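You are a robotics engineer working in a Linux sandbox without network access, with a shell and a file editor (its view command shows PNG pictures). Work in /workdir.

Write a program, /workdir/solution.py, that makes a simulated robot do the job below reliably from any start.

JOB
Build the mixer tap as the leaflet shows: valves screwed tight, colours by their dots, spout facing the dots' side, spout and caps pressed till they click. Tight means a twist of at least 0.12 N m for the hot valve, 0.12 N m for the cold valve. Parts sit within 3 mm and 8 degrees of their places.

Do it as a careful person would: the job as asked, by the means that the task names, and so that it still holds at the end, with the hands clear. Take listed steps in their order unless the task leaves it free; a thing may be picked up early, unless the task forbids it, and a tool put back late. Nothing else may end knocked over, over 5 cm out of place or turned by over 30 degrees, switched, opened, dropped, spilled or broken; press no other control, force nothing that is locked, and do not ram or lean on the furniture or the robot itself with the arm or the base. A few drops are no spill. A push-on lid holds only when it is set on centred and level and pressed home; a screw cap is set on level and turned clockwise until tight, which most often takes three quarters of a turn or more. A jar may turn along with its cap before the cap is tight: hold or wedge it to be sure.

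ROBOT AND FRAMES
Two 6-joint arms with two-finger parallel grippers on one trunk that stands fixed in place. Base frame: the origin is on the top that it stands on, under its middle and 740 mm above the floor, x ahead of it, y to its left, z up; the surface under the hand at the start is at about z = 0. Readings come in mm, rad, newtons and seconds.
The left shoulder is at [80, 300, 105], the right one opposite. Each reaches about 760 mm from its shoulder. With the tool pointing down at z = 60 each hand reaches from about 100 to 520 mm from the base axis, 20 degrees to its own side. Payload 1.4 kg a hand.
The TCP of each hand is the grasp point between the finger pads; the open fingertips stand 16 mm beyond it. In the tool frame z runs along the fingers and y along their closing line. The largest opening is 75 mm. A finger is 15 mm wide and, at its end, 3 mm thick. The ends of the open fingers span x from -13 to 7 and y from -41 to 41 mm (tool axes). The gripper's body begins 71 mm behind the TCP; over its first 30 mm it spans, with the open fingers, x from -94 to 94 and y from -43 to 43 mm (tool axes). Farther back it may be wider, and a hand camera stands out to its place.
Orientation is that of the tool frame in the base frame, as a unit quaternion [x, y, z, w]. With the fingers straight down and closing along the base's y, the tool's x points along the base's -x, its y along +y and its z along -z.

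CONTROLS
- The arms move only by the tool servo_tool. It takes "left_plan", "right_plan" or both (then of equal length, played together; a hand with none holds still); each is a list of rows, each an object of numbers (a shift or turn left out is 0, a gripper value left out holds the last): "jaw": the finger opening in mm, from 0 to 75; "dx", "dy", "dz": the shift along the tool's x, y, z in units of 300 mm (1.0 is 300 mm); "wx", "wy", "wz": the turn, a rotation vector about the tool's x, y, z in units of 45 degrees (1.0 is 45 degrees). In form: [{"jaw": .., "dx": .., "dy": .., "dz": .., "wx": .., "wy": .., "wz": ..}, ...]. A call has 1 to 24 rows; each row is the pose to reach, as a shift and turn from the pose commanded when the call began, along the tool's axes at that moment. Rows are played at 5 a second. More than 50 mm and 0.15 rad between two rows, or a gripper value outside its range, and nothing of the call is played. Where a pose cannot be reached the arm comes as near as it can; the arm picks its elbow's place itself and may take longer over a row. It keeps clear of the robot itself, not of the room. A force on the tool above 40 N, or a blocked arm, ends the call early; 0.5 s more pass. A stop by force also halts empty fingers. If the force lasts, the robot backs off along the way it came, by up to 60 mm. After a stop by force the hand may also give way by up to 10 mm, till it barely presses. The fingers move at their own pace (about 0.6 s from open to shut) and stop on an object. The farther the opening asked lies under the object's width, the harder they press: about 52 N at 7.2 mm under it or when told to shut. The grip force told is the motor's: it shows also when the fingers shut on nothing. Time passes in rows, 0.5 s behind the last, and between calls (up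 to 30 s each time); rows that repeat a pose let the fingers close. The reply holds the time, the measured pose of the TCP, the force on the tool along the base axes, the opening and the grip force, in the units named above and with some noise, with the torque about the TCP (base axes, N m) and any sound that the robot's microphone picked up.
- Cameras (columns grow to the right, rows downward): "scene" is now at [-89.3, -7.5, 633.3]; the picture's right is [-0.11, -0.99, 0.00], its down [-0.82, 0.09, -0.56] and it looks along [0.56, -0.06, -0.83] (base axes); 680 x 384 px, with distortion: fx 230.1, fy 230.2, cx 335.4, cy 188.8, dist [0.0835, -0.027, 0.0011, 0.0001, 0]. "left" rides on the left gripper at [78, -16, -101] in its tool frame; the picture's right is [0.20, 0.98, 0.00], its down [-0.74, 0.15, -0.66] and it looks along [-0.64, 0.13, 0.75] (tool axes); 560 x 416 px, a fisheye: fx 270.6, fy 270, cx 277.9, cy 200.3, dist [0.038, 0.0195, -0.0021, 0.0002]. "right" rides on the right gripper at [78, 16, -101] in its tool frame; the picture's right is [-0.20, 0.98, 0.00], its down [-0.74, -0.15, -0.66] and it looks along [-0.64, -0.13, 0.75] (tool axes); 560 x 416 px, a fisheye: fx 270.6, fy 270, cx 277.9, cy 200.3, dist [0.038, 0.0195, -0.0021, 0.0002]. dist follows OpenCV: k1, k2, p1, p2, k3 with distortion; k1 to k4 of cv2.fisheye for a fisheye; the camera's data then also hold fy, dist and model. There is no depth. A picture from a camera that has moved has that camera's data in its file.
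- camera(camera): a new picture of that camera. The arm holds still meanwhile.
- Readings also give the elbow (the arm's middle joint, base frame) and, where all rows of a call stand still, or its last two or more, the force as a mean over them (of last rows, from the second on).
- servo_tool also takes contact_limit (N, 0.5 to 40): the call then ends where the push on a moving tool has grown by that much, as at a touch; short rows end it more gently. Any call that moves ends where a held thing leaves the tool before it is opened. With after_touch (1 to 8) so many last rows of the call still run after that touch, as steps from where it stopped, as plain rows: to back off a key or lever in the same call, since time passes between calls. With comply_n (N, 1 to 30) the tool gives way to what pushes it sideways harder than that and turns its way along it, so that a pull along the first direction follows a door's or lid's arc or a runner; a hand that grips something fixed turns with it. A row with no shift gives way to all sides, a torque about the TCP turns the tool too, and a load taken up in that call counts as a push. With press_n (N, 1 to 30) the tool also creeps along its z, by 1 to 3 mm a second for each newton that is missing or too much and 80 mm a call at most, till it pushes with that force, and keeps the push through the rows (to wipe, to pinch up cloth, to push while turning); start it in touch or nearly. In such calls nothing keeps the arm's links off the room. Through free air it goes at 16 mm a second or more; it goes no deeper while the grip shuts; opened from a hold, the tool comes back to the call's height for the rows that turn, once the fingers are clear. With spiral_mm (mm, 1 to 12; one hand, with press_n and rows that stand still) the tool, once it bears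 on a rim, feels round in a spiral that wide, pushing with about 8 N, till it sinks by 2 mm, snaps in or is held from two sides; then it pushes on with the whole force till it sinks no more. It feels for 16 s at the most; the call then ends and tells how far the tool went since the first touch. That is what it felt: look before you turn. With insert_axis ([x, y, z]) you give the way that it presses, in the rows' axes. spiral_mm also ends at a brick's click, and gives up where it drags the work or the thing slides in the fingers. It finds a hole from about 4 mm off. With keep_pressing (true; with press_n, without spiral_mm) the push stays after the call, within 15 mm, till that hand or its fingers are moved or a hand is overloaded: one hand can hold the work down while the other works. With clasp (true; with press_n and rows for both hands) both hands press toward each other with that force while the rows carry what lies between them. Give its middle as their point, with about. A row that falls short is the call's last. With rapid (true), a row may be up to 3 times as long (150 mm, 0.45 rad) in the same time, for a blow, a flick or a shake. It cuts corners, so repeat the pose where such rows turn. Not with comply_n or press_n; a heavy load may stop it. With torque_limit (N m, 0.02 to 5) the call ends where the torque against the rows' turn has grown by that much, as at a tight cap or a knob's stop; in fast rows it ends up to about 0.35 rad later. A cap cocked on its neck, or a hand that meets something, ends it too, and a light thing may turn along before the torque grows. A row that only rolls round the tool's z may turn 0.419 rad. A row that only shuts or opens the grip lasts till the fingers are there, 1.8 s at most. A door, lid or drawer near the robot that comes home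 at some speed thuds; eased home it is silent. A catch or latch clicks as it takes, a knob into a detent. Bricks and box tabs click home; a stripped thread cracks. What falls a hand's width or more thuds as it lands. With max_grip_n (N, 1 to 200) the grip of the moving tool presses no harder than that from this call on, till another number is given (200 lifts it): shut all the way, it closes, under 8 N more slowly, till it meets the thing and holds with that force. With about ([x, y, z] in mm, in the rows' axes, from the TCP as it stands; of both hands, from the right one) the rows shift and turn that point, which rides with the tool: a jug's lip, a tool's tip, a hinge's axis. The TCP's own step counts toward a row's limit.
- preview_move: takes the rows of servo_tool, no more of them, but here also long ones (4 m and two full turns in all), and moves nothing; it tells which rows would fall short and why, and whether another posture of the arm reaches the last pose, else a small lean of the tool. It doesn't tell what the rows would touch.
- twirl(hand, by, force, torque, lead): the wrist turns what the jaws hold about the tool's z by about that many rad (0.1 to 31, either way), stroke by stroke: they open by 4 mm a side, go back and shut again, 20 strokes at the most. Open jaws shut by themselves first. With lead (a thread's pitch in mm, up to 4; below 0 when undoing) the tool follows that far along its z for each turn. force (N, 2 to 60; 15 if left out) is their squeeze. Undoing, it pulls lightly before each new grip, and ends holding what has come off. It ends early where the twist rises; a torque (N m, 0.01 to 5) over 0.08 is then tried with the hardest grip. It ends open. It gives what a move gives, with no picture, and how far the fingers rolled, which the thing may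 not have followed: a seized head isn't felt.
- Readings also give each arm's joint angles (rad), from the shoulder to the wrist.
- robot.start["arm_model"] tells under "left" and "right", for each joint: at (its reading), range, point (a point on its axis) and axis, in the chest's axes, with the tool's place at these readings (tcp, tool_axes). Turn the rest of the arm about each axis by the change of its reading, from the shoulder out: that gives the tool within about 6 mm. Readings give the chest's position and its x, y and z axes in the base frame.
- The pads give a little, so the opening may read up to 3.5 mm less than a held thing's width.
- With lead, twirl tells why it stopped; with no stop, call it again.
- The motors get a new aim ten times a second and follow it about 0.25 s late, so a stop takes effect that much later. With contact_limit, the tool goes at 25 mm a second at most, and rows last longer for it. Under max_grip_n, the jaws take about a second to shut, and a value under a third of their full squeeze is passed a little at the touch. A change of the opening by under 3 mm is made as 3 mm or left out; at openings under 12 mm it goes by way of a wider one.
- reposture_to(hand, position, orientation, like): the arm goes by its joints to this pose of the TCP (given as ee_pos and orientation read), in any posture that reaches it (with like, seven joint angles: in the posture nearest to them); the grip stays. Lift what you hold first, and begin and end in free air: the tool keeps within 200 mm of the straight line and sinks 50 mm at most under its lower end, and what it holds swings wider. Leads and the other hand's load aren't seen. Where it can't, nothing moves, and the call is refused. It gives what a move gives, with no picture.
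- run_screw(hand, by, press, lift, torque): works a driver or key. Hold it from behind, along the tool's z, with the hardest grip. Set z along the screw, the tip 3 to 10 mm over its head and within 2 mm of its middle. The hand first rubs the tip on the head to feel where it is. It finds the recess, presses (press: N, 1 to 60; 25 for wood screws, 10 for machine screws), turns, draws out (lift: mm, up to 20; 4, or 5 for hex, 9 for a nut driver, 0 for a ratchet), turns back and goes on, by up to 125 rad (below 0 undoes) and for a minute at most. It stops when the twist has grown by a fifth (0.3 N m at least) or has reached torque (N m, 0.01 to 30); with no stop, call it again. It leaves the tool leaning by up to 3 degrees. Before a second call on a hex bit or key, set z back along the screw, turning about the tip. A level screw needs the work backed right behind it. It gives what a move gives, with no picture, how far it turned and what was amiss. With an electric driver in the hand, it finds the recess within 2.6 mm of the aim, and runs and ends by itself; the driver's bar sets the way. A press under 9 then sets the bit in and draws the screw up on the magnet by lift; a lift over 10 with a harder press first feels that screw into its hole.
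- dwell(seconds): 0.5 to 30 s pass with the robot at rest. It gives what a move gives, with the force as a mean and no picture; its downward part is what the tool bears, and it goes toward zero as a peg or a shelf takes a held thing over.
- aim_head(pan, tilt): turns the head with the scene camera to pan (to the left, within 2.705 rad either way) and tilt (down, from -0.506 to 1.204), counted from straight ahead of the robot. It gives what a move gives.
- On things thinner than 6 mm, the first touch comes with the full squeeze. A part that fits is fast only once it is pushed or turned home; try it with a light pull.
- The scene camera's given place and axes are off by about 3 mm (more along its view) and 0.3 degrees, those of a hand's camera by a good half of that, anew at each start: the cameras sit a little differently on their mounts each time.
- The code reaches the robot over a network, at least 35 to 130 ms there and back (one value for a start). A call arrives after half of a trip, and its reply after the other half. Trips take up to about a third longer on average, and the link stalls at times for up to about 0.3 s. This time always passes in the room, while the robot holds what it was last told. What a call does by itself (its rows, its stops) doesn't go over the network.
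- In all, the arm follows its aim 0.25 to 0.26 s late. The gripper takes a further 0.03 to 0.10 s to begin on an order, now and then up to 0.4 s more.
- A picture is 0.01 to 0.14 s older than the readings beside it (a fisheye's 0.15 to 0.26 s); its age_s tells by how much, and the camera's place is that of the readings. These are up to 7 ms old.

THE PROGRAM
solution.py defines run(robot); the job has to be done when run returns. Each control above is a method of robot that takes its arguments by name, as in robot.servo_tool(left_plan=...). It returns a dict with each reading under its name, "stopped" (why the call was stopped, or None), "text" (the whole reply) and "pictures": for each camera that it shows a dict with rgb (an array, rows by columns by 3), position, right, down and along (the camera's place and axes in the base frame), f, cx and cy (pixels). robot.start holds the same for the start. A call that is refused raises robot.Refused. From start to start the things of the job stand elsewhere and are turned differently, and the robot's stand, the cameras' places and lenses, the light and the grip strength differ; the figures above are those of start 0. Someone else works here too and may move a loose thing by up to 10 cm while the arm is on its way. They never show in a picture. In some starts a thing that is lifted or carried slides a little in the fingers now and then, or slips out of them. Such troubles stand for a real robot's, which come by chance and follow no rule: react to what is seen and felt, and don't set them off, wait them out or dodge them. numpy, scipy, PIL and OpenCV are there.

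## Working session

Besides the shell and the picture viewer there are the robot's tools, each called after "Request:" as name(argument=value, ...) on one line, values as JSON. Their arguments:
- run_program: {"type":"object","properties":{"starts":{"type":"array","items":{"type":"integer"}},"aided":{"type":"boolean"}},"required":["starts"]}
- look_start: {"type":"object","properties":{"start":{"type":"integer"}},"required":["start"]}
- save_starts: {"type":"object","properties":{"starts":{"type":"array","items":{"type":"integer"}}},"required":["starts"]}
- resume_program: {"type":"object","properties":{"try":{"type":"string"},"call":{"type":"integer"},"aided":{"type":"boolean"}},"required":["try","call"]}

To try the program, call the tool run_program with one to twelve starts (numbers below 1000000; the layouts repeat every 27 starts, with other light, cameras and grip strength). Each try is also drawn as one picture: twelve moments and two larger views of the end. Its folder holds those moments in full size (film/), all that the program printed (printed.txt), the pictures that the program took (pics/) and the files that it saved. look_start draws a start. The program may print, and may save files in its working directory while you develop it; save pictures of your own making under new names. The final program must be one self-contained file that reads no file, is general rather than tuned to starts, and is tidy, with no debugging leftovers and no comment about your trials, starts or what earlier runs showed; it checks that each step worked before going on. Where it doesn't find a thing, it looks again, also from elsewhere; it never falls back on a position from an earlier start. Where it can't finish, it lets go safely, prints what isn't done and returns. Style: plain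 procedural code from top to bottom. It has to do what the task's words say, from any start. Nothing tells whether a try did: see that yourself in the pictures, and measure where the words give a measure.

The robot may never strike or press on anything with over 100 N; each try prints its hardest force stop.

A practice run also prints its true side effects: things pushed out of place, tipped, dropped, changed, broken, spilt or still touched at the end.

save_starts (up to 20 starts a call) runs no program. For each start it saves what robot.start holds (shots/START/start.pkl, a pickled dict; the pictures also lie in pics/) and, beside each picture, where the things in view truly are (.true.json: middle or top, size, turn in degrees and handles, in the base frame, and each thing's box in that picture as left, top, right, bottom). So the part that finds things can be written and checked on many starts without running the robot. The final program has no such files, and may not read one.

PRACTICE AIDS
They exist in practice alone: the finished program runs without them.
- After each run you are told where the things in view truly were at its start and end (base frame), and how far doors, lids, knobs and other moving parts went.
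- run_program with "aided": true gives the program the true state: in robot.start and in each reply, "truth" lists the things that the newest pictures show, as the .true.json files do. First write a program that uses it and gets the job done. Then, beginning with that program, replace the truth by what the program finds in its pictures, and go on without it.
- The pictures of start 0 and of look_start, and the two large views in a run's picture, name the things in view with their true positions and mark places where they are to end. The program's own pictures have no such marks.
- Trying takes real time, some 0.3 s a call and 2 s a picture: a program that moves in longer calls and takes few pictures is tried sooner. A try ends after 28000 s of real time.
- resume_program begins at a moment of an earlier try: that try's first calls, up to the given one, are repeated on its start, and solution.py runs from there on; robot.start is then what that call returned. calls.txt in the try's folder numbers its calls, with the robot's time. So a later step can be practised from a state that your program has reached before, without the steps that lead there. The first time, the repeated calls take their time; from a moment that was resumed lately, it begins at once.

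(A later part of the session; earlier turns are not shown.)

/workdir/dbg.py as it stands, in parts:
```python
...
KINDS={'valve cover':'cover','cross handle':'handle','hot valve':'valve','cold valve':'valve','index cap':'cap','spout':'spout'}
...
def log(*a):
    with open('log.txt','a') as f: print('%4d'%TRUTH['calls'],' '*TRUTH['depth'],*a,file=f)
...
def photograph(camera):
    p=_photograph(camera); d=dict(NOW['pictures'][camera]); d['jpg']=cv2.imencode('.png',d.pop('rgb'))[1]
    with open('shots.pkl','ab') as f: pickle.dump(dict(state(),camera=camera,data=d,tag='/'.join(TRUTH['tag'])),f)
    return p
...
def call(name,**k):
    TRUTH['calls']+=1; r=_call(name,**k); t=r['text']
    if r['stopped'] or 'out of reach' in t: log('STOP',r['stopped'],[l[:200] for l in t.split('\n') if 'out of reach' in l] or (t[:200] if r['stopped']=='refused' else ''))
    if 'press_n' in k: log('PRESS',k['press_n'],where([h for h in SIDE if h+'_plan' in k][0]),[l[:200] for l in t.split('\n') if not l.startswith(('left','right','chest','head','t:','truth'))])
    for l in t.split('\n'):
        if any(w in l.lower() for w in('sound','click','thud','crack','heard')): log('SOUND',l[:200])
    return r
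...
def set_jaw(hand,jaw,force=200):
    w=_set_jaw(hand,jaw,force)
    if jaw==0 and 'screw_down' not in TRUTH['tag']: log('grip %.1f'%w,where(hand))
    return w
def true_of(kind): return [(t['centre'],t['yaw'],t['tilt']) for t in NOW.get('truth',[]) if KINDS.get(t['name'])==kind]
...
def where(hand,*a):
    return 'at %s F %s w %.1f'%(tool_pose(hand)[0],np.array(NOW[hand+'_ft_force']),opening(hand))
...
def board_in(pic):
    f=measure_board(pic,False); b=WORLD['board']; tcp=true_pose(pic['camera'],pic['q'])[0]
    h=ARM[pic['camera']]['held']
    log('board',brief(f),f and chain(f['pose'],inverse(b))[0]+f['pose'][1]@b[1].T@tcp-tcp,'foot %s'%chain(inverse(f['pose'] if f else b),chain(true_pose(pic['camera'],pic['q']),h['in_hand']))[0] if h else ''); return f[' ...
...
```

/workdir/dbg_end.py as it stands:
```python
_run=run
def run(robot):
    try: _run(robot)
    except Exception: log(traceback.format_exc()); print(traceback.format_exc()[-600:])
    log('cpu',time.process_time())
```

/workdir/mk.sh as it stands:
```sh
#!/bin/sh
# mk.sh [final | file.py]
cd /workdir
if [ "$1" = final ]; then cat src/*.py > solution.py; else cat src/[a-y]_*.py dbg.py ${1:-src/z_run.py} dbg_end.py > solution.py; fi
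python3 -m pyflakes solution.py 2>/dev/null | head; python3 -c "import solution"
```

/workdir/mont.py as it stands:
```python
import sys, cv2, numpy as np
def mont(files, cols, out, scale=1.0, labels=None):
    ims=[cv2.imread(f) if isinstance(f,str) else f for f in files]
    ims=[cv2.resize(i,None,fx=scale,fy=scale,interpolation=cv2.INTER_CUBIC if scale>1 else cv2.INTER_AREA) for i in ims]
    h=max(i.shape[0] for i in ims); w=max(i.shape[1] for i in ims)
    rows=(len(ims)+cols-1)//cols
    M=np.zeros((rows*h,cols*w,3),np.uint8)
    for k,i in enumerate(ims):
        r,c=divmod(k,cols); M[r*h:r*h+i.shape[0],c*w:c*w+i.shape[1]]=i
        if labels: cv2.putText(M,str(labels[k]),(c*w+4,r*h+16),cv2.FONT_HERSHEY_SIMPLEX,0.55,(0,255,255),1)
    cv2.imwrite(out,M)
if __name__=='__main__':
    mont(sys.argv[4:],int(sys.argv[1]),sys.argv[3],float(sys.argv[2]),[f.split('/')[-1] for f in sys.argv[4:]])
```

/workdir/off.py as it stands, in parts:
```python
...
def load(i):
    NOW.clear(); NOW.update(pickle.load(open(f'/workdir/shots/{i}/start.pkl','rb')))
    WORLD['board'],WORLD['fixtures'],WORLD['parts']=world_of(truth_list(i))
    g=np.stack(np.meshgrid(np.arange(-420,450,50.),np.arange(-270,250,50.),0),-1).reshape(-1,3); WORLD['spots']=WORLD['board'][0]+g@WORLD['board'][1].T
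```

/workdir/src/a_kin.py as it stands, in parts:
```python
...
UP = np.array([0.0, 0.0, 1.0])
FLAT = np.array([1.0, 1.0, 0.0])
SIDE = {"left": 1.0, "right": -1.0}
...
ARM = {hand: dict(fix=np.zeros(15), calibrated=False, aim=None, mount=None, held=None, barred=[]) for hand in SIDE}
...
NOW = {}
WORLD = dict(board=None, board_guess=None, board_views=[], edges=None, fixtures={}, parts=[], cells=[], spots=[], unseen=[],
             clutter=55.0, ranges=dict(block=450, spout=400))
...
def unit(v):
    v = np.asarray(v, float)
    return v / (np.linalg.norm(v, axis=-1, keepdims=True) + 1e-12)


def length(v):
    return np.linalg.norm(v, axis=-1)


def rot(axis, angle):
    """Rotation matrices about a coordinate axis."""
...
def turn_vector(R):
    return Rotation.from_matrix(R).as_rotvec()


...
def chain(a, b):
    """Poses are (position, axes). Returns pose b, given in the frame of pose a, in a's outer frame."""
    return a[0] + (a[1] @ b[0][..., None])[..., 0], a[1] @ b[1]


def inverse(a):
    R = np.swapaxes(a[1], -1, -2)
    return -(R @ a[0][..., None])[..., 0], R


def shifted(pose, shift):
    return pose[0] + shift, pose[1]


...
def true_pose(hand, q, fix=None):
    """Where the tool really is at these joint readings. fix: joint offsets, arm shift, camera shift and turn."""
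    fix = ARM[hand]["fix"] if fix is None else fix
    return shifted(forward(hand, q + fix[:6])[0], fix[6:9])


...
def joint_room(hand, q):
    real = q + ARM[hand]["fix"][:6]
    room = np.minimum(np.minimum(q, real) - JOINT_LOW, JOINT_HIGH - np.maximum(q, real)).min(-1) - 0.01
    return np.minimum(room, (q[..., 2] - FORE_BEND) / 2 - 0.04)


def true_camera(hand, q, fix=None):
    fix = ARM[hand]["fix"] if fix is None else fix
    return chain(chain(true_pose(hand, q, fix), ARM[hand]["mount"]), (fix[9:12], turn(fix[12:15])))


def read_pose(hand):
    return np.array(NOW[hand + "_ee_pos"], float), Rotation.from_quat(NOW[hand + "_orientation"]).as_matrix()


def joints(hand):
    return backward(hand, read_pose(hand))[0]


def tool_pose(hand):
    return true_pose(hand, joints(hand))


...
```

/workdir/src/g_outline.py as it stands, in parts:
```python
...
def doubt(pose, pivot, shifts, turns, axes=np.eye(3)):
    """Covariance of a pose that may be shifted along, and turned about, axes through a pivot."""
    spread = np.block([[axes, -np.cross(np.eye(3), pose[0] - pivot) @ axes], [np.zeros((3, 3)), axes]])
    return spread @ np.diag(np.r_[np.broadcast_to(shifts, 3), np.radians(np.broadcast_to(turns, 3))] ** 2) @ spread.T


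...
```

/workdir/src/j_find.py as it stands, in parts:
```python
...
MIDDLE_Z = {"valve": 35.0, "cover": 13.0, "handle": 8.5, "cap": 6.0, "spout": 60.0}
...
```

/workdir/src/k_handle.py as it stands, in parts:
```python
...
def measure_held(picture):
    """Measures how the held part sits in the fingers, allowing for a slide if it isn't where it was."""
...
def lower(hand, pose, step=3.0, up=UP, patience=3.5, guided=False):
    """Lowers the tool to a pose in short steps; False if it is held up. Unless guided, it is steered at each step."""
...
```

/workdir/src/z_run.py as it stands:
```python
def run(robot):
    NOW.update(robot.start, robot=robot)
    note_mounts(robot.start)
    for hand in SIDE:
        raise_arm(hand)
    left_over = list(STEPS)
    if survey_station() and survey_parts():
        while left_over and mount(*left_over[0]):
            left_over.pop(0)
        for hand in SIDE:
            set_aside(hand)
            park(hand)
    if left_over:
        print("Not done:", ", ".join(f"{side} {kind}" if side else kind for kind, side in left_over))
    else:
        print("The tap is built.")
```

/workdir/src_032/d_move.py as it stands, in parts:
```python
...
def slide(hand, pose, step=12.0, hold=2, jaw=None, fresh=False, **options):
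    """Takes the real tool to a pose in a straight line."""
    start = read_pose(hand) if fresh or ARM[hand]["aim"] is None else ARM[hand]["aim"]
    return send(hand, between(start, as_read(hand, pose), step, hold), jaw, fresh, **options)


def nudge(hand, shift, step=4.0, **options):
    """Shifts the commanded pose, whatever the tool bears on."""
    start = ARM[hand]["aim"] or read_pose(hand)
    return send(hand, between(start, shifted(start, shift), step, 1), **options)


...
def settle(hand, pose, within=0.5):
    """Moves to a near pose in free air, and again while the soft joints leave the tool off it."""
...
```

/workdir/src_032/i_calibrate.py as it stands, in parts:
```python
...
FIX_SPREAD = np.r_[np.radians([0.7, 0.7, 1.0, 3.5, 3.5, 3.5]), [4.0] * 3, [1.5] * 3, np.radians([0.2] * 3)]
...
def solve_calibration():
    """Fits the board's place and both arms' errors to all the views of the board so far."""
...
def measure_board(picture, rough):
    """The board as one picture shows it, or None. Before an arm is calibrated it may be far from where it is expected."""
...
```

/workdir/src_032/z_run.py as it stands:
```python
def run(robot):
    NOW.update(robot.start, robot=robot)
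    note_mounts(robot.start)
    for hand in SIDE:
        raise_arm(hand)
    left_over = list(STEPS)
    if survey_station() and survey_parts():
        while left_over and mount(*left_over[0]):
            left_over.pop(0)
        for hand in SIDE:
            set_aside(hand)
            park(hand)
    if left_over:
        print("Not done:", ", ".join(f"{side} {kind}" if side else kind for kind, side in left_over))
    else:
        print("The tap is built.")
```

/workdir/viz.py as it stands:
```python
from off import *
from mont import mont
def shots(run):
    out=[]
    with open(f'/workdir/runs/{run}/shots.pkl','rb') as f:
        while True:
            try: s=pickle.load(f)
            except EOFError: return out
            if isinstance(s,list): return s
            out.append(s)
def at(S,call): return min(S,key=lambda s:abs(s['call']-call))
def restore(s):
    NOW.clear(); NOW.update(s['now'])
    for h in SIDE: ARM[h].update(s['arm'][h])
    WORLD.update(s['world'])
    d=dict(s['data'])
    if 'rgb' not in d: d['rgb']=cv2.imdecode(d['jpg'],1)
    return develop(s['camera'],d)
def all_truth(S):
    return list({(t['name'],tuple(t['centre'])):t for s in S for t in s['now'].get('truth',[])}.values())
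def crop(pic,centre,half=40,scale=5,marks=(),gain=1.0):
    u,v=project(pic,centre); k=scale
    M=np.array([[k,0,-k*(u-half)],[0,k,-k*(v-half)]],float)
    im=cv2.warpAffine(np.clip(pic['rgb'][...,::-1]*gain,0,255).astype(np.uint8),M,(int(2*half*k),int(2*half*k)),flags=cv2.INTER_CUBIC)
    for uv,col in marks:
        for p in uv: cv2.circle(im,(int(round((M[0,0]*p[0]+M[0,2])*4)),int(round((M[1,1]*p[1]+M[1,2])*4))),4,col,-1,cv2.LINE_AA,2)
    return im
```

View /workdir/v/a.png

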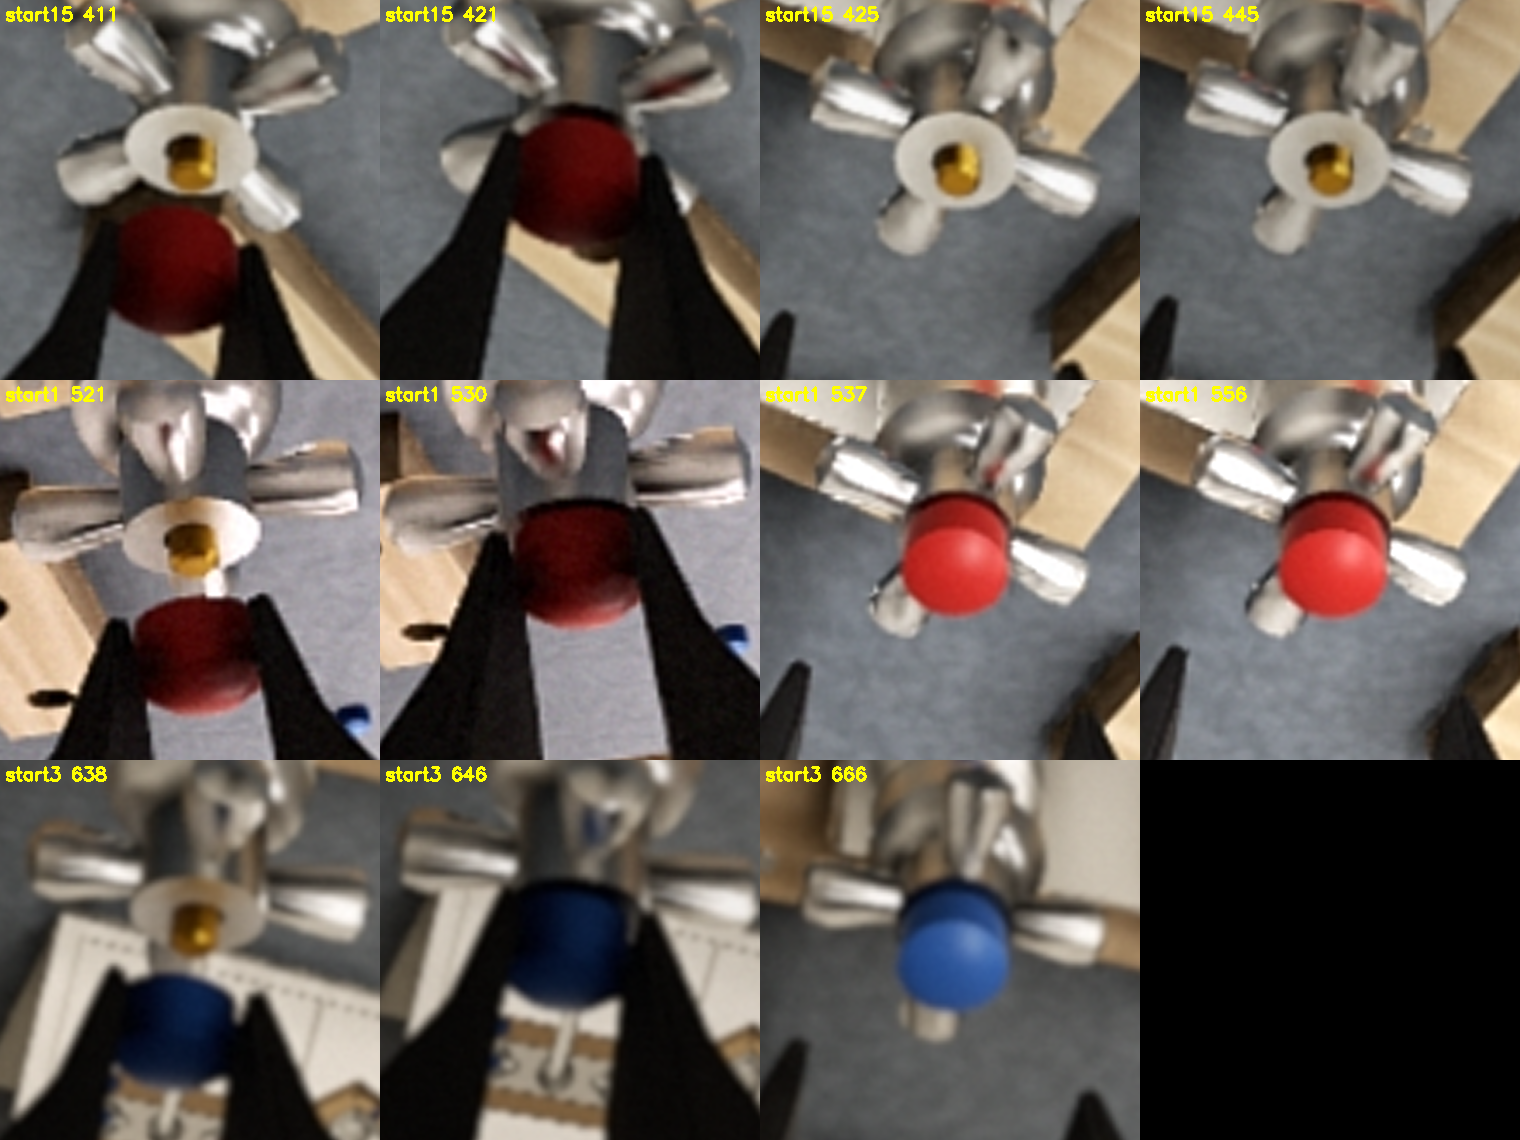

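```bash
cd /workdir; cat >> dbg.py <<'E'
def resume_at(robot,path,call_no):
    with open('/workdir/runs/%s/shots.pkl'%path,'rb') as f:
        while True:
            s=pickle.load(f)
            if s['call']>=call_no: break
    assert s['call']==call_no,s['call']
    NOW.update(robot.start,robot=robot); ARM.update(s['arm']); WORLD.update(s['world']); TRUTH['calls']=call_no
    for h in SIDE:
        if ARM[h]['held']: ARM[h]['held']=[p for p in WORLD['parts'] if p['pose'] is None][0]
    if 'left_ee_pos' not in NOW: call('dwell',seconds=.5)
E
cat > e3.py <<'E'
def run(robot):
    resume_at(robot,'033_start1',537); hand='left'
    cap=[p for p in WORLD['parts'] if p['kind']=='cap' and p['seated']][0]
    tool=shifted(tool_pose(hand),-30*UP); tool=chain(board_in(photograph(hand)),chain(inverse(WORLD['board']),tool))
    set_jaw(hand,0); settle(hand,shifted(tool,7*UP),1); lower(hand,shifted(tool,UP))
    for i in range(14):
        ok=nudge(hand,-3*UP); call('camera',camera='right'); log('push',ok,where(hand),[(t['centre'],t['tilt']) for t in NOW['truth'] if t['name']=='index cap'][:2])
        if not ok or 'snap' in NOW['heard']: break
    slide(hand,shifted(tool,30*UP),fresh=True); set_jaw(hand,40); photograph(hand); log(true_of('cap'))
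E
./mk.sh e3.py; sed -n '/mount valve cold/,/screw_down/p' runs/033_start25/log.txt | grep -E "foot|lower|measure" | cut -c1-150
```

```text
 182    lower left [634.4 187.4  16.4] t133 6 [-0.6 -0.4  0.7] 8 -> False at [633.9 186.8  17.6] F [-5.  -3.7 10.8] w 33.6
 186    measure_held pic -> False shift [-0.  0.  0.] turn [0. 0. 0.]
 190     measure_held pic -> True shift [-0.3 -0.   0.2] turn [-0.1  1.1 -0.2]
 190     board fit 0.82/202 [-1.  -0.4  2. ] foot [73.3 -3.7 67.8]
 195     lower left [268.5  58.2  98.2] t131 -> False at [268.9  58.5 103. ] F [-2.5 -1.4  3.8] w 21.0
 197     measure_held pic -> True shift [0.2 0.4 0.4] turn [-0.4  0.6 -0.3]
 197     board fit 0.86/213 [0.4 0.7 1.8] foot [76.3 -1.7 63.3]
 200     measure_held pic -> True shift [0.2 0.4 0.4] turn [-0.2  0.2 -0.2]
 200     board fit 0.84/204 [-0.1  0.9  2.3] foot [77.2 -2.4 70. ]
 205     lower left [268.4  59.6  98.2] t130 -> False at [269.9  59.4 104.1] F [-0.4 -2.2  2.7] w 21.0
 207     measure_held pic -> True shift [0.2 0.1 0.2] turn [-0.1  1.2 -0.1]
 207     board fit 0.85/208 [-0.2  0.6  1.8] foot [73.6 -1.7 64.6]
 210     measure_held pic -> True shift [0.3 0.3 1. ] turn [-0.3  1.6 -0.3]
 210     board fit 0.85/209 [0.3 0.7 2.1] foot [76.5 -2.4 68.2]
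 214     lower left [270.4  58.9  98.5] t132 -> False at [270.8  58.5 104.1] F [0.2 1.3 3.4] w 21.0
 216     measure_held pic -> True shift [ 0.4 -0.1  0.3] turn [0.2 1.7 0.2]
 216     board fit 0.83/206 [-0.6 -0.1  1.7] foot [72.9 -0.9 64.8]
 219     measure_held pic -> True shift [-0.1  0.2  0.1] turn [-0.2  0.8 -0.2]
 219     board fit 0.84/204 [0.1 0.4 2.1] foot [75.3 -2.4 70.1]
 224     lower left [267.8  59.6  98.1] t131 -> False at [269.1  59.6 104. ] F [-1.2 -2.   3.6] w 21.0
 226     measure_held pic -> True shift [-0.1  0.2  1. ] turn [-0.2  1.  -0.1]
 226     board fit 0.85/209 [0.2 0.3 1.8] foot [74.2 -2.6 63.8]
 229     measure_held pic -> True shift [0.3 0.4 1.6] turn [-0.3  2.1 -0.3]
 229     board fit 0.85/212 [0.2 0.7 2.2] foot [74.5 -2.5 69.7]
 233     lower left [268.9  60.5  99. ] t132 -> False at [269.6  61.  104.2] F [-0.2  1.2  3. ] w 21.0
 235     measure_held pic -> True shift [ 0.5  0.4 -0.3] turn [-0.4  0.6 -0.4]
 235     board fit 0.85/206 [0.2 0.4 1.6] foot [74.1 -3.5 65.5]
 238     measure_held pic -> True shift [0.5 0.1 1.5] turn [-0.   2.3 -0. ]
 238     board fit 0.85/211 [-0.2  0.3  2.2] foot [74.1 -2.3 66.7]
 243     lower left [268.   57.7  98.8] t132 -> True at [267.7  57.3  98.2] F [ 0.6 -0.7 -0.6] w 21.0
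 246     lower left [268.1  58.9  87.1] t132 5 -> False at [268.1  57.   89.6] F [-0.2 -0.4  4.2] w 21.0
 248     measure_held pic -> True shift [0.2 0.1 1.3] turn [-0.1  0.5 -0.1]
 248     board fit 0.84/200 [-0.6 -0.1  1.3] foot [76.8 -1.5 49.4]
```

Request:
resume_program(try="033_start1", call=537, aided=true)

```text
start 1: the program ran to its end; ended at 1180 s after 22 calls; force stops 1, the hardest at 42 N; side effects: none; picture: runs/034_start1/film.png
truly, at the start (base frame, mm): valve cover middle [399.0, 325.0, 13.0], turned -24.0 degrees; cross handle middle [599.0, 221.0, 9.0], turned -46.0 degrees; valve cover middle [303.0, -82.0, 13.0], turned -9.0 degrees; cross handle middle [175.0, 197.0, 9.0], turned -112.0 degrees; hot valve middle [396.0, 221.0, 11.0], turned -8.0 degrees; index cap middle [-62.0, -72.0, 6.0], turned 146.0 degrees; cold valve middle [477.0, 367.0, 11.0], turned -41.0 degrees; index cap middle [525.0, 437.0, 6.0], turned -129.0 degrees; spout middle [189.0, -104.0, 88.0], turned -135.0 degrees; tap leaflet middle [565.0, -37.0, 133.0], turned -131.0 degrees
truly, at the end (base frame, mm): valve cover middle [307.0, 166.0, 75.0], turned -71.0 degrees; cross handle middle [202.0, 60.0, 97.0], turned -44.0 degrees; valve cover middle [202.0, 60.0, 75.0], turned -100.0 degrees; cross handle middle [308.0, 166.0, 97.0], turned -47.0 degrees; index cap middle [308.0, 166.0, 113.0], turned 150.0 degrees; cold valve middle [202.0, 60.0, 77.0], turned 77.0 degrees; index cap middle [525.0, 437.0, 6.0], turned -129.0 degrees; spout middle [189.0, -104.0, 88.0], turned -135.0 degrees; tap leaflet middle [565.0, -37.0, 133.0], turned -131.0 degrees
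```

```bash
cd /workdir; cut -c1-150 runs/034_start1/log.txt
```

```text
 538  board fit 0.79/135 [-0.7  0.5 -2. ] 
 539  grip 0.0 at [312.  165.8 166.7] F [-1.5  1.6 -1.6] w 0.0
 542  lower left [310.9 166.8 135.6] t172 -> True at [311.3 166.4 135.3] F [-1.6  0.4 -1.1] w 0.0
 544  push True at [310.8 166.5 134.4] F [ 2.9 -1.7 11. ] w 0.0 [([308.0, 166.0, 114.0], 1), ([525.0, 437.0, 6.0], 0)]
 546  push True at [309.5 166.9 133.1] F [ 1.4 -1.3 14.8] w 0.0 [([307.0, 166.0, 114.0], 6), ([525.0, 437.0, 6.0], 0)]
 548  push True at [309.2 166.  132.3] F [ 0.5 -1.5 22.4] w 0.0 [([307.0, 166.0, 113.0], 6), ([525.0, 437.0, 6.0], 0)]
 550  push True at [308.2 167.1 130.8] F [ 0.4 -0.6 24.4] w 0.0 [([307.0, 166.0, 113.0], 6), ([525.0, 437.0, 6.0], 0)]
 552  push True at [308.3 167.4 128. ] F [-0.6 -1.3 26.3] w 0.0 [([307.0, 166.0, 113.0], 6), ([525.0, 437.0, 6.0], 0)]
 554  push True at [308.1 167.3 127.4] F [ 0.2 -0.9 34.6] w 0.0 [([307.0, 166.0, 113.0], 6), ([525.0, 437.0, 6.0], 0)]
 555  STOP stopped in row 2 (left hand): the force on the tool passed its limit at 42 N (the readings are from after the stop); the commanded pose is 
 555  SOUND heard: snap
 556  push False at [309.2 166.8 132.6] F [-1.2  0.1 17.3] w 1.0 [([308.0, 166.0, 113.0], 0), ([525.0, 437.0, 6.0], 0)]
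 559  [([308.0, 166.0, 113.0], 150.0, 0), ([525.0, 437.0, 6.0], -129.0, 0)]
 559  cpu 1.05524202
```

```bash
cd /workdir; cat > q8.py <<'E'
from viz import *
import re
for run in sys.argv[1:]:
  S=shots(run)
  for s in S:
    if not s['tag'].endswith('feed'): continue
    pic=restore(s); h=s['camera']; held=ARM[h]['held']; kind=held['kind']
    measure_held(pic); f=measure_board(pic,False); b=f['pose'] if f else WORLD['board']
    tool=tool_pose(h); l=chain(inverse(b),chain(tool,held['in_hand']))
    T=all_truth(S); sp=[t for t in T if t['name']=='spout'][0]; B=rot(2,np.radians(sp['yaw'])); 
    vs=[np.array(t['centre']) for t in T if 'valve' in t['name'] and t['centre'][2] in(75,77) and t['tilt']<2]
    side=np.sign(l[0][0])*75*(kind!='spout')
    c=[t for t in s['now']['truth'] if KINDS.get(t['name'])==kind and length(np.array(t['centre'])-chain(tool,held['in_hand'])[0]-MIDDLE_Z[kind]*UP)<25]
    if not c: continue
    o=np.array(sp['centre'])*FLAT-B@[200,105,0]+B@[side,0,0]
    near=[v*FLAT for v in vs if length(v*FLAT-o)<10]
    if near: o=np.mean(near,0)
    tc=(np.array(c[0]['centre'])-o)@B; mz={'valve':35,'cover':13,'handle':8.5,'cap':6.25}[kind]
    ec=l[0]+l[1][:,2]*mz-[side,0,0]; sight=unit(chain(tool,held['in_hand'])[0]-pic['eye'])@b[1]; e=ec-tc
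    print(run[4:],s['call'],kind,'foot %s'%(l[0]-[side,0,0]).round(1),'axis',np.degrees(l[1][:2,2]).round(1),'true tilt',c[0]['tilt'],'sight_z %.2f'%sight[2],'err along %.1f'%(e@sight),'rest %.1f'%length(e-(e@sight)*sight),'F%.0f'%NOW[h+'_ft_force'][2],'room %.2f'%joint_room(h,joints(h)))
E
OMP_NUM_THREADS=1 python3 q8.py 033_start25 033_start15
```

```text
start25 111 valve foot [-0.2  0.4 71.3] axis [-0.7  0.2] true tilt 2 sight_z 0.08 err along 2.3 rest 2.6 F-1 room 0.48
start25 123 valve foot [-1.2  0.7 47.3] axis [ 1.  -0.1] true tilt 2 sight_z 0.09 err along 1.2 rest 1.8 F0 room 0.42
start25 190 valve foot [-1.9 -1.2 68.9] axis [ 1.6 -1.6] true tilt 6 sight_z -0.96 err along -3.9 rest 1.9 F0 room 0.53
start25 197 valve foot [ 0.9  0.7 64.2] axis [ 0.2 -0.4] true tilt 5 sight_z -0.97 err along -3.2 rest 1.3 F3 room 0.53
start25 200 valve foot [ 1.7  0.  70.7] axis [-0.6  0.5] true tilt 4 sight_z -0.97 err along -3.5 rest 2.5 F-1 room 0.51
start25 207 valve foot [-1.6  1.  65.6] axis [ 1.6 -1. ] true tilt 6 sight_z -0.97 err along -3.5 rest 2.1 F2 room 0.55
start25 210 valve foot [ 0.8 -0.  69.2] axis [-0.2 -0.6] true tilt 3 sight_z -0.97 err along -3.0 rest 1.7 F-1 room 0.52
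start25 216 valve foot [-2.3  1.3 65.6] axis [1.4 0.1] true tilt 4 sight_z -0.97 err along -3.5 rest 2.2 F3 room 0.54
start25 219 valve foot [-0.1 -0.1 71. ] axis [-1.1 -0.1] true tilt 3 sight_z -0.98 err along -3.9 rest 1.6 F-1 room 0.53
start25 226 valve foot [-1.2 -0.  64.7] axis [ 1.  -0.6] true tilt 5 sight_z -0.97 err along -2.5 rest 1.6 F4 room 0.55
start25 229 valve foot [-0.6 -0.4 70.7] axis [ 0.8 -0.7] true tilt 4 sight_z -0.97 err along -2.5 rest 1.8 F-2 room 0.51
start25 235 valve foot [-1.1 -1.4 66.3] axis [-0.4  0.3] true tilt 4 sight_z -0.98 err along -4.4 rest 1.4 F2 room 0.53
start25 238 valve foot [-1.4 -0.  67.9] axis [0.7 0. ] true tilt 3 sight_z -0.97 err along -3.6 rest 2.1 F-2 room 0.52
start25 248 valve foot [ 1.3  1.2 50.7] axis [-1.1  0.1] true tilt 0 sight_z -0.97 err along -3.5 rest 2.0 F3 room 0.54
start25 304 cover foot [  1.1  -0.1 123.5] axis [ 0.1 -0.8] true tilt 1 sight_z -0.60 err along 0.2 rest 2.1 F-0 room 0.43
start25 320 cover foot [-0.3 -0.9 63.3] axis [-0.3  0.5] true tilt 0 sight_z -0.61 err along -0.1 rest 1.1 F-1 room 0.65
start25 341 cover foot [ -1.4  -1.2 123. ] axis [ 0.3 -1.6] true tilt 2 sight_z -0.57 err along 0.1 rest 1.6 F1 room 0.48
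start25 359 cover foot [-1.   0.9 61.5] axis [ 0.3 -0. ] true tilt 0 sight_z -0.59 err along 1.3 rest 1.5 F0 room 0.68
start25 378 handle foot [ -0.2  -1.3 122.7] axis [ 0.2 -0.7] true tilt 0 sight_z -0.59 err along 0.5 rest 0.7 F-0 room 0.45
start25 389 handle foot [-0.8 -0.5 88.1] axis [0.9 1.6] true tilt 1 sight_z -0.61 err along 0.7 rest 1.4 F2 room 0.56
start25 408 handle foot [  0.6   0.9 119.8] axis [ 0.5 -1.8] true tilt 1 sight_z -0.62 err along 3.9 rest 1.1 F1 room 0.46
start25 416 handle foot [  1.    0.1 109.6] axis [-0.6 -0.9] true tilt 2 sight_z -0.64 err along 3.6 rest 1.2 F11 room 0.48
start25 419 handle foot [  0.2  -0.6 121.8] axis [0.3 1.1] true tilt 2 sight_z -0.64 err along 3.6 rest 0.9 F-3 room 0.42
start25 426 handle foot [  0.9   0.7 109.6] axis [-0.8 -2.4] true tilt 1 sight_z -0.62 err along 3.9 rest 1.2 F9 room 0.50
start25 429 handle foot [ -0.7  -0.5 122.5] axis [0.8 3.1] true tilt 3 sight_z -0.65 err along 3.7 rest 1.2 F-2 room 0.39
start25 441 handle foot [-1.2  1.1 90.1] axis [ 0.4 -0.8] true tilt 1 sight_z -0.62 err along 2.4 rest 1.5 F-0 room 0.59
start25 464 cap foot [ -0.8   2.4 130.1] axis [ 0.6 -0.7] true tilt 2 sight_z -0.58 err along 3.3 rest 1.0 F-1 room 0.44
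start25 474 cap foot [ -1.9   1.7 104.5] axis [ 0.7 -0.9] true tilt 2 sight_z -0.57 err along 3.8 rest 1.3 F7 room 0.54
start25 510 cap foot [ -2.1   0.4 121.4] axis [0.5 0.2] true tilt 1 sight_z -0.60 err along 1.4 rest 2.1 F0 room 0.37
start25 519 cap foot [  2.8   3.9 108.5] axis [-0.6 -1.5] true tilt 21 sight_z -0.56 err along 2.1 rest 0.5 F8 room 0.46
start15 109 valve foot [ 0.5 -0.3 70.6] axis [1.5 0.5] true tilt 1 sight_z -0.97 err along 0.6 rest 1.4 F-1 room 0.48
start15 121 valve foot [ 0.   1.1 48.6] axis [-0.5  0.3] true tilt 1 sight_z -0.96 err along -0.4 rest 0.9 F2 room 0.56
start15 203 valve foot [-4.3 -2.5 67.6] axis [-0.9  0.5] true tilt 2 sight_z -0.98 err along -3.5 rest 0.6 F1 room 0.45
start15 213 valve foot [-0.5 -0.4 52.1] axis [0.4 0.1] true tilt 0 sight_z -0.96 err along -4.9 rest 1.4 F7 room 0.53
start15 271 cover foot [  2.6   0.4 123.9] axis [ 0.2 -0.4] true tilt 0 sight_z -0.57 err along -1.0 rest 2.1 F-1 room 0.40
start15 289 cover foot [-1.1 -0.9 62.4] axis [0.6 0.7] true tilt 1 sight_z -0.59 err along 0.2 rest 2.0 F0 room 0.63
start15 308 cover foot [  0.7  -2.4 122.1] axis [ 0.7 -0.2] true tilt 1 sight_z -0.59 err along 0.3 rest 0.9 F-2 room 0.37
start15 326 cover foot [ 2.  -3.  62.4] axis [-0.3  1.2] true tilt 0 sight_z -0.60 err along -2.3 rest 2.5 F0 room 0.61
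start15 345 handle foot [ -0.5   1.2 122.6] axis [ 1.  -0.4] true tilt 1 sight_z -0.60 err along 0.9 rest 1.7 F-0 room 0.44
start15 359 handle foot [-0.8 -0.1 88.9] axis [0.5 0.4] true tilt 0 sight_z -0.61 err along 1.0 rest 1.4 F-0 room 0.56
start15 379 handle foot [  2.3  -2.5 120.4] axis [-0.3 -0.4] true tilt 0 sight_z -0.61 err along -0.2 rest 1.7 F1 room 0.45
start15 392 handle foot [-0.9 -0.5 88.8] axis [0.  0.5] true tilt 1 sight_z -0.61 err along 1.3 rest 1.2 F0 room 0.57
start15 411 cap foot [ -0.6   2.8 122.8] axis [ 0.4 -0.5] true tilt 2 sight_z -0.59 err along 6.5 rest 1.4 F0 room 0.42
start15 421 cap foot [  1.5  -0.3 107.4] axis [ 0.4 -0.8] true tilt 2 sight_z -0.60 err along 5.5 rest 1.4 F6 room 0.48
```

```bash
cd /workdir; cat > q9.py <<'E'
from viz import *
S=shots('033_start25')
for c in (111,190,197,304,408):
    s=at(S,c); pic=restore(s); h=s['camera']; a=tool_pose(h); b=true_pose(h,pic['q']); print(a[0]-b[0],np.degrees(turn_vector(a[1]@b[1].T)),np.degrees(joints(h)-pic['q']),s['data']['position'],s['data']['right'],NOW[h+'_orientation'],NOW[h+'_ee_pos'])
E
python3 q9.py
cat > e3.py <<'E'
def run(robot):
    resume_at(robot,RUN,CALL); hand=[h for h in SIDE if ARM[h]['held']][0]; kind=ARM[hand]['held']['kind']
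    set_jaw(hand,0); log(where(hand),true_of(kind))
    down=(read_pose(hand)[1].T@-UP).tolist()
    r=call('servo_tool',**{hand+'_plan':[{}]*3},press_n=10,spiral_mm=6,insert_axis=down); log(r['text'][:700])
    photograph(hand); log(where(hand),true_of(kind))
E
sed "s/RUN/'033_start25'/; s/CALL/197/" e3.py > e4.py; ./mk.sh e4.py
```

```text
[ 1.79 -0.04 -0.88] [-0.05  0.07  0.07] [ 0.01  0.58 -0.15 -0.49  0.04  0.15] [299.8 275.   64.4] [ 0.84  0.52 -0.13] [0.431, 0.682, -0.283, 0.518] [368.9, 174.8, 108.9]
[ 1.96 -1.48  1.08] [-0.09  0.06 -0.11] [-0.35 -0.03 -0.32 -0.3  -0.01 -0.75] [228.7  64.4 229.6] [ 0.36 -0.92  0.14] [0.904, 0.103, 0.411, -0.054] [257.7, 55.3, 104.9]
[ 2.07 -1.28  0.88] [-0.1   0.   -0.15] [-0.37 -0.06 -0.19 -0.44  0.03 -0.79] [233.2  62.  225.8] [ 0.34 -0.93  0.13] [0.91, 0.093, 0.4, -0.053] [258.8, 53.1, 100.2]
[ 0.72  1.08 -0.53] [-0.08 -0.02 -0.08] [-0.27  0.02  0.1  -0.12 -0.17 -0.31] [287.8 238.5 210.3] [ 0.61  0.79 -0.07] [0.406, 0.894, -0.079, 0.173] [373.1, 166.5, 145.5]
[ 1.11  0.62 -0.33] [ 0.04 -0.04 -0.01] [-0.2   0.05  0.02 -0.08 -0.01 -0.23] [183.9 129.7 211.8] [ 0.63  0.77 -0.08] [0.416, 0.891, -0.082, 0.162] [266.5, 55.5, 145.2]
```

Request:
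resume_program(try="033_start25", call=197, aided=true)

```text
start 25: the program ran to its end; ended at 461 s after 3 calls; force stops 0; side effects: mixer cold valve is still touched; picture: runs/035_start25/film.png
truly, at the start (base frame, mm): valve cover middle [500.0, 117.0, 13.0], turned -80.0 degrees; cross handle middle [191.0, 219.0, 9.0], turned -7.0 degrees; valve cover middle [158.0, -64.0, 13.0], turned -77.0 degrees; cross handle middle [405.0, 22.0, 9.0], turned 159.0 degrees; hot valve middle [567.0, 97.0, 11.0], turned 43.0 degrees; index cap middle [145.0, -162.0, 6.0], turned -146.0 degrees; cold valve middle [638.0, 188.0, 11.0], turned -130.0 degrees; index cap middle [551.0, 341.0, 6.0], turned -47.0 degrees; spout middle [260.0, -104.0, 88.0], turned -135.0 degrees; tap leaflet middle [587.0, -131.0, 133.0], turned -136.0 degrees
truly, at the end (base frame, mm): valve cover middle [500.0, 117.0, 13.0], turned -80.0 degrees; cross handle middle [191.0, 219.0, 9.0], turned -7.0 degrees; valve cover middle [158.0, -64.0, 13.0], turned -77.0 degrees; cross handle middle [405.0, 22.0, 9.0], turned 159.0 degrees; hot valve middle [378.0, 166.0, 77.0], turned 120.0 degrees; index cap middle [145.0, -162.0, 6.0], turned -146.0 degrees; cold valve middle [272.0, 60.0, 82.0], turned 164.0 degrees; index cap middle [551.0, 341.0, 6.0], turned -47.0 degrees; spout middle [260.0, -104.0, 88.0], turned -135.0 degrees; tap leaflet middle [587.0, -131.0, 133.0], turned -136.0 degrees
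```

```bash
cd /workdir; cut -c1-400 runs/035_start25/log.txt;  sed "s/RUN/'033_start15'/; s/CALL/421/" e3.py > e4.py; ./mk.sh e4.py
```

```text
 198  grip 20.7 at [269.2  58.2 102.9] F [-4.5  0.4  2.9] w 20.7
 198  at [269.2  58.2 102.9] F [-4.5  0.4  2.9] w 20.7 [([378.0, 166.0, 77.0], 120.0, 0), ([272.0, 60.0, 96.0], 164.0, 4)]
 199  STOP stopped in row 3 (left hand): it sank and bears again, or is held from two sides; the commanded pose is now the measured one 
 199  PRESS 10 at [268.7  57.7  89.3] F [-0.6  1.3  0. ] w 20.7 ['the left tool went since the first touch: [0.2, -0.3, -14.1]', 'stopped in row 3 (left hand): it sank and bears again, or is held from two sides; the commanded pose is now the measured one']
 199  t: 461.1
left_ee_pos: [258.7, 52.7, 86.3]
left_orientation: [0.901, 0.095, 0.42, -0.055]
left_ft_force: [-0.6, 1.3, 0.0]
left_mean force: [-4.56, -0.38, 6.79]
left_moment: [0.01, 0.01, 0.0]
left_grip_width: 20.7
left_finger_force: 55.5
left_joint angles: [1.407, 0.216, 0.0, 2.136, 0.876, 2.443, -1.485]
left_elbow: [73.0, 224.0, 362.9]
right_ee_pos: [287.9, -300.2, 771.3]
right_orientation: [-0.001, 0.296, -0.001, 0.955]
right_ft_force: [0.5, -0.1, 1.6]
right_mean force: [0.1, 0.22, 0.2]
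right_moment: [0.02, 0.02, -0.02]
right_grip_width: 75.0
right_finger_force: 0.0
right_joint angles: [-0.005, -0.215, 0.0, 0.826, -0.01, 1.566, 0.002]
right_elbow: [23.9, -300.1, 362.9]
left joints allow a tu
 200  at [268.7  57.7  89.3] F [-0.6  1.3  0. ] w 20.7 [([378.0, 166.0, 77.0], 120.0, 0), ([272.0, 60.0, 82.0], 164.0, 0)]
 200  cpu 0.57141592
```

Request:
resume_program(try="033_start15", call=421, aided=true)

```text
start 15: the program ran to its end; ended at 845 s after 3 calls; force stops 0; side effects: mixer hot cap is still touched; picture: runs/036_start15/film.png
truly, at the start (base frame, mm): valve cover middle [249.0, 156.0, 13.0], turned 21.0 degrees; cross handle middle [580.0, 496.0, 9.0], turned -52.0 degrees; valve cover middle [379.0, -23.0, 13.0], turned 162.0 degrees; cross handle middle [167.0, 187.0, 9.0], turned -108.0 degrees; hot valve middle [522.0, 127.0, 11.0], turned 98.0 degrees; index cap middle [82.0, -47.0, 6.0], turned -76.0 degrees; cold valve middle [610.0, 202.0, 11.0], turned 36.0 degrees; index cap middle [455.0, 376.0, 6.0], turned 42.0 degrees; spout middle [260.0, -104.0, 88.0], turned -135.0 degrees; tap leaflet middle [525.0, -131.0, 133.0], turned -130.0 degrees
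truly, at the end (base frame, mm): valve cover middle [272.0, 60.0, 75.0], turned 64.0 degrees; cross handle middle [272.0, 60.0, 97.0], turned -132.0 degrees; valve cover middle [378.0, 166.0, 75.0], turned 117.0 degrees; cross handle middle [378.0, 166.0, 97.0], turned -131.0 degrees; index cap middle [374.0, 164.0, 118.0], turned 44.0 degrees; cold valve middle [272.0, 60.0, 77.0], turned 178.0 degrees; index cap middle [455.0, 376.0, 6.0], turned 42.0 degrees; spout middle [260.0, -104.0, 88.0], turned -135.0 degrees; tap leaflet middle [525.0, -131.0, 133.0], turned -130.0 degrees
```

```bash
cd /workdir; grep -E "^ *[0-9]+ " runs/036_start15/log.txt | cut -c1-500
```

```text
 422  grip 17.6 at [372.4 165.6 125.7] F [ 0.1 -0.4  7.8] w 17.6
 422  at [372.4 165.6 125.7] F [ 0.1 -0.4  7.8] w 17.6 [([373.0, 165.0, 118.0], 44.0, 2), ([455.0, 376.0, 6.0], 42.0, 0)]
 423  PRESS 10 at [372.7 161.4 125.5] F [0.9 1.8 8.1] w 17.6 ['the left tool went since the first touch: [0.9, -1.7, -0.3]']
 423  t: 844.7
 424  at [372.7 161.4 125.5] F [0.9 1.8 8.1] w 17.6 [([374.0, 164.0, 118.0], 44.0, 4), ([455.0, 376.0, 6.0], 42.0, 0)]
 424  cpu 0.66640264
```

```bash
cd /workdir; cat > q9.py <<'E'
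from viz import *
for run in ('033_start25','033_start15','033_start1'):
  S=shots(run)
  for h in SIDE:
    rows=[s for s in S if s['camera']==h]
    P=np.array([s['now'][h+'_ee_pos'] for s in rows]); R=Rotation.from_quat([s['now'][h+'_orientation'] for s in rows]).as_matrix()
    C=np.array([s['data']['position'] for s in rows]); A=np.array([np.array([s['data'][k] for k in('right','down','along')]).T for s in rows])
    M=np.concatenate([R,np.tile(np.eye(3),(len(R),1,1))],2).reshape(-1,6); x=np.linalg.lstsq(M,(C-P).ravel(),rcond=None)[0]
    x0=np.linalg.lstsq(M[:,:3],(C-P).ravel(),rcond=None)[0]
    m=S[0]['arm'][h]['mount']; rv=np.degrees(turn_vector(np.einsum('nji,njk->nik',R,A)@m[1].T))
    Mr=np.concatenate([np.tile(np.eye(3),(len(R),1,1)),R.transpose(0,2,1)],2).reshape(-1,6); xr=np.linalg.lstsq(Mr,rv.ravel(),rcond=None)[0]
    print(run,h,len(R),'m,e',x,'res %.2f'%np.std(M@x-(C-P).ravel()),'tool only res %.2f'%np.std(M[:,:3]@x0-(C-P).ravel()),'used',m[0],'| rot',xr,'res %.3f'%np.std(Mr@xr-rv.ravel()),'of %.3f'%np.std(rv))
print(S[-1]['data'].keys(), np.array(S[-1]['data']['right']).tolist())
E
python3 q9.py
```

```text
033_start25 left 74 m,e [  77.68  -16.15 -101.06   -0.96    0.58   -0.24] res 0.17 tool only res 0.62 used [  78.83  -15.44 -100.85] | rot [ 0.1  -0.02  0.03  0.04 -0.01  0.06] res 0.045 of 0.075
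033_start25 right 9 m,e [  77.64   16.13 -100.73   -0.18   -0.38   -0.14] res 0.16 tool only res 0.18 used [  77.93   16.08 -101.11] | rot [0.03 0.05 0.09 0.05 0.01 0.07] res 0.045 of 0.064
033_start15 left 59 m,e [  77.69  -16.14 -100.92   -1.16   -0.24   -0.14] res 0.17 tool only res 0.46 used [  78.8   -16.5  -100.77] | rot [-0.02 -0.09  0.09 -0.05  0.05  0.03] res 0.047 of 0.074
033_start15 right 10 m,e [  77.68   16.2  -101.18    0.12   -0.19   -0.38] res 0.17 tool only res 0.24 used [  77.63   15.75 -100.72] | rot [-0.06 -0.05  0.04 -0.05  0.03  0.06] res 0.038 of 0.061
033_start1 left 66 m,e [  77.68  -16.14 -101.02   -0.46    0.96   -0.18] res 0.17 tool only res 0.62 used [  78.13  -15.35 -100.65] | rot [-0.06 -0.07 -0.03 -0.09  0.02  0.  ] res 0.046 of 0.069
033_start1 right 27 m,e [  77.68   16.03 -100.95   -0.3    -0.06   -0.23] res 0.19 tool only res 0.22 used [  77.84   16.05 -100.66] | rot [-0.09  0.02  0.   -0.08  0.01 -0.03] res 0.047 of 0.089
dict_keys(['position', 'right', 'down', 'along', 'f', 'cx', 'cy', 'fy', 'dist', 'model', 'age_s', 'jpg']) [0.3201, 0.9474, 0.0093]
```

```bash
cd /workdir; cat > q10.py <<'E'
from viz import *
def recal(S,new):
    cal=[s for s in S if s['tag'].endswith('calibrate')]; last=[s for s in S if s['call']>cal[-1]['call']][0]; views=[]
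    for s in cal:
        s=dict(s,arm=last['arm'],world=dict(last['world'],parts=[]))
        pic=restore(s); h=s['camera']; fit=measure_board(pic,False)
        if fit:
            noise=doubt(fit['pose'],true_pose(h,pic['q'])[0],.6,.2); cov=noise+np.linalg.inv(fit['info']+np.diag([1e-3]*3+[30]*3))
            views.append([h,pic['q'],*chain(inverse((pic['eye'],pic['axes'])),fit['pose']),np.linalg.cholesky(np.linalg.inv(cov)).T,joints(h)])
    for mode in('old','new','new tight'):
        V=[(v[0],v[1] if mode=='old' else v[5],*v[2:5]) for v in views]; WORLD['board_views']=V; WORLD.pop('solution',None)
        for h in SIDE: ARM[h]['mount']=last['arm'][h]['mount'] if mode=='old' else (np.array([77.7,-16.1*SIDE[h],-101]),last['arm'][h]['mount'][1])
        FIX_SPREAD[9:12]=.3 if 'tight' in mode else 1.5
        solve_calibration(); b=WORLD['board']
        E=np.array([np.r_[(lambda s,t:(t-(b[0]+b[1]@s[1].T@(t-s[0]))))(chain(true_camera(v[0],v[1]),v[2:4]),true_pose(v[0],v[1])[0]),np.degrees(turn_vector(chain(true_camera(v[0],v[1]),v[2:4])[1]@b[1].T))] for v in V])
        print('  ',mode,len(V),'rms',np.sqrt((E**2).mean(0)),'cam',ARM['left']['fix'][9:12],ARM['right']['fix'][9:12])
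for run in sys.argv[1:]:
    print(run); recal(shots(run),True)
E
OMP_NUM_THREADS=1 python3 q10.py 033_start25 033_start15 033_start1 033_start3
```

```text
033_start25
   old 16 rms [0.88 0.5  0.83 0.25 0.34 0.16] cam [ 1.07  0.17 -2.83] [ 0.17  0.5  -4.98]
   new 16 rms [0.83 0.48 0.78 0.24 0.34 0.18] cam [ 0.98  0.22 -2.98] [ 0.04  0.53 -4.88]
   new tight 16 rms [1.91 1.21 1.3  0.31 0.4  0.15] cam [ 0.11 -0.2  -0.59] [ 0.07 -0.3  -0.82]
033_start15
   old 16 rms [0.62 0.47 0.87 0.27 0.31 0.23] cam [ 0.19  0.34 -1.78] [ 0.8  0.5 -1.1]
   new 16 rms [0.64 0.48 0.86 0.24 0.32 0.22] cam [ 0.04  0.32 -1.79] [ 0.89  0.74 -1.33]
   new tight 16 rms [0.85 0.73 0.93 0.27 0.33 0.23] cam [-0.02 -0.07 -0.47] [ 0.19  0.05 -0.27]
033_start1
   old 16 rms [0.75 0.59 1.09 0.24 0.38 0.17] cam [ 0.19 -0.57 -1.46] [-1.19  0.74  1.66]
   new 16 rms [0.74 0.6  1.13 0.25 0.4  0.17] cam [ 0.3  -0.55 -1.49] [-1.26  0.96  1.55]
   new tight 16 rms [1.08 0.92 1.07 0.28 0.42 0.21] cam [ 0.06 -0.22 -0.31] [-0.28  0.35  0.51]
033_start3
   old 16 rms [0.68 0.56 0.78 0.16 0.23 0.17] cam [0.11 1.12 1.85] [1.28 0.88 0.57]
   new 16 rms [0.73 0.61 0.83 0.16 0.26 0.18] cam [0.13 0.99 1.87] [1.54 0.95 0.55]
   new tight 16 rms [0.85 0.77 1.02 0.17 0.26 0.22] cam [0.04 0.43 0.61] [0.35 0.29 0.24]
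```

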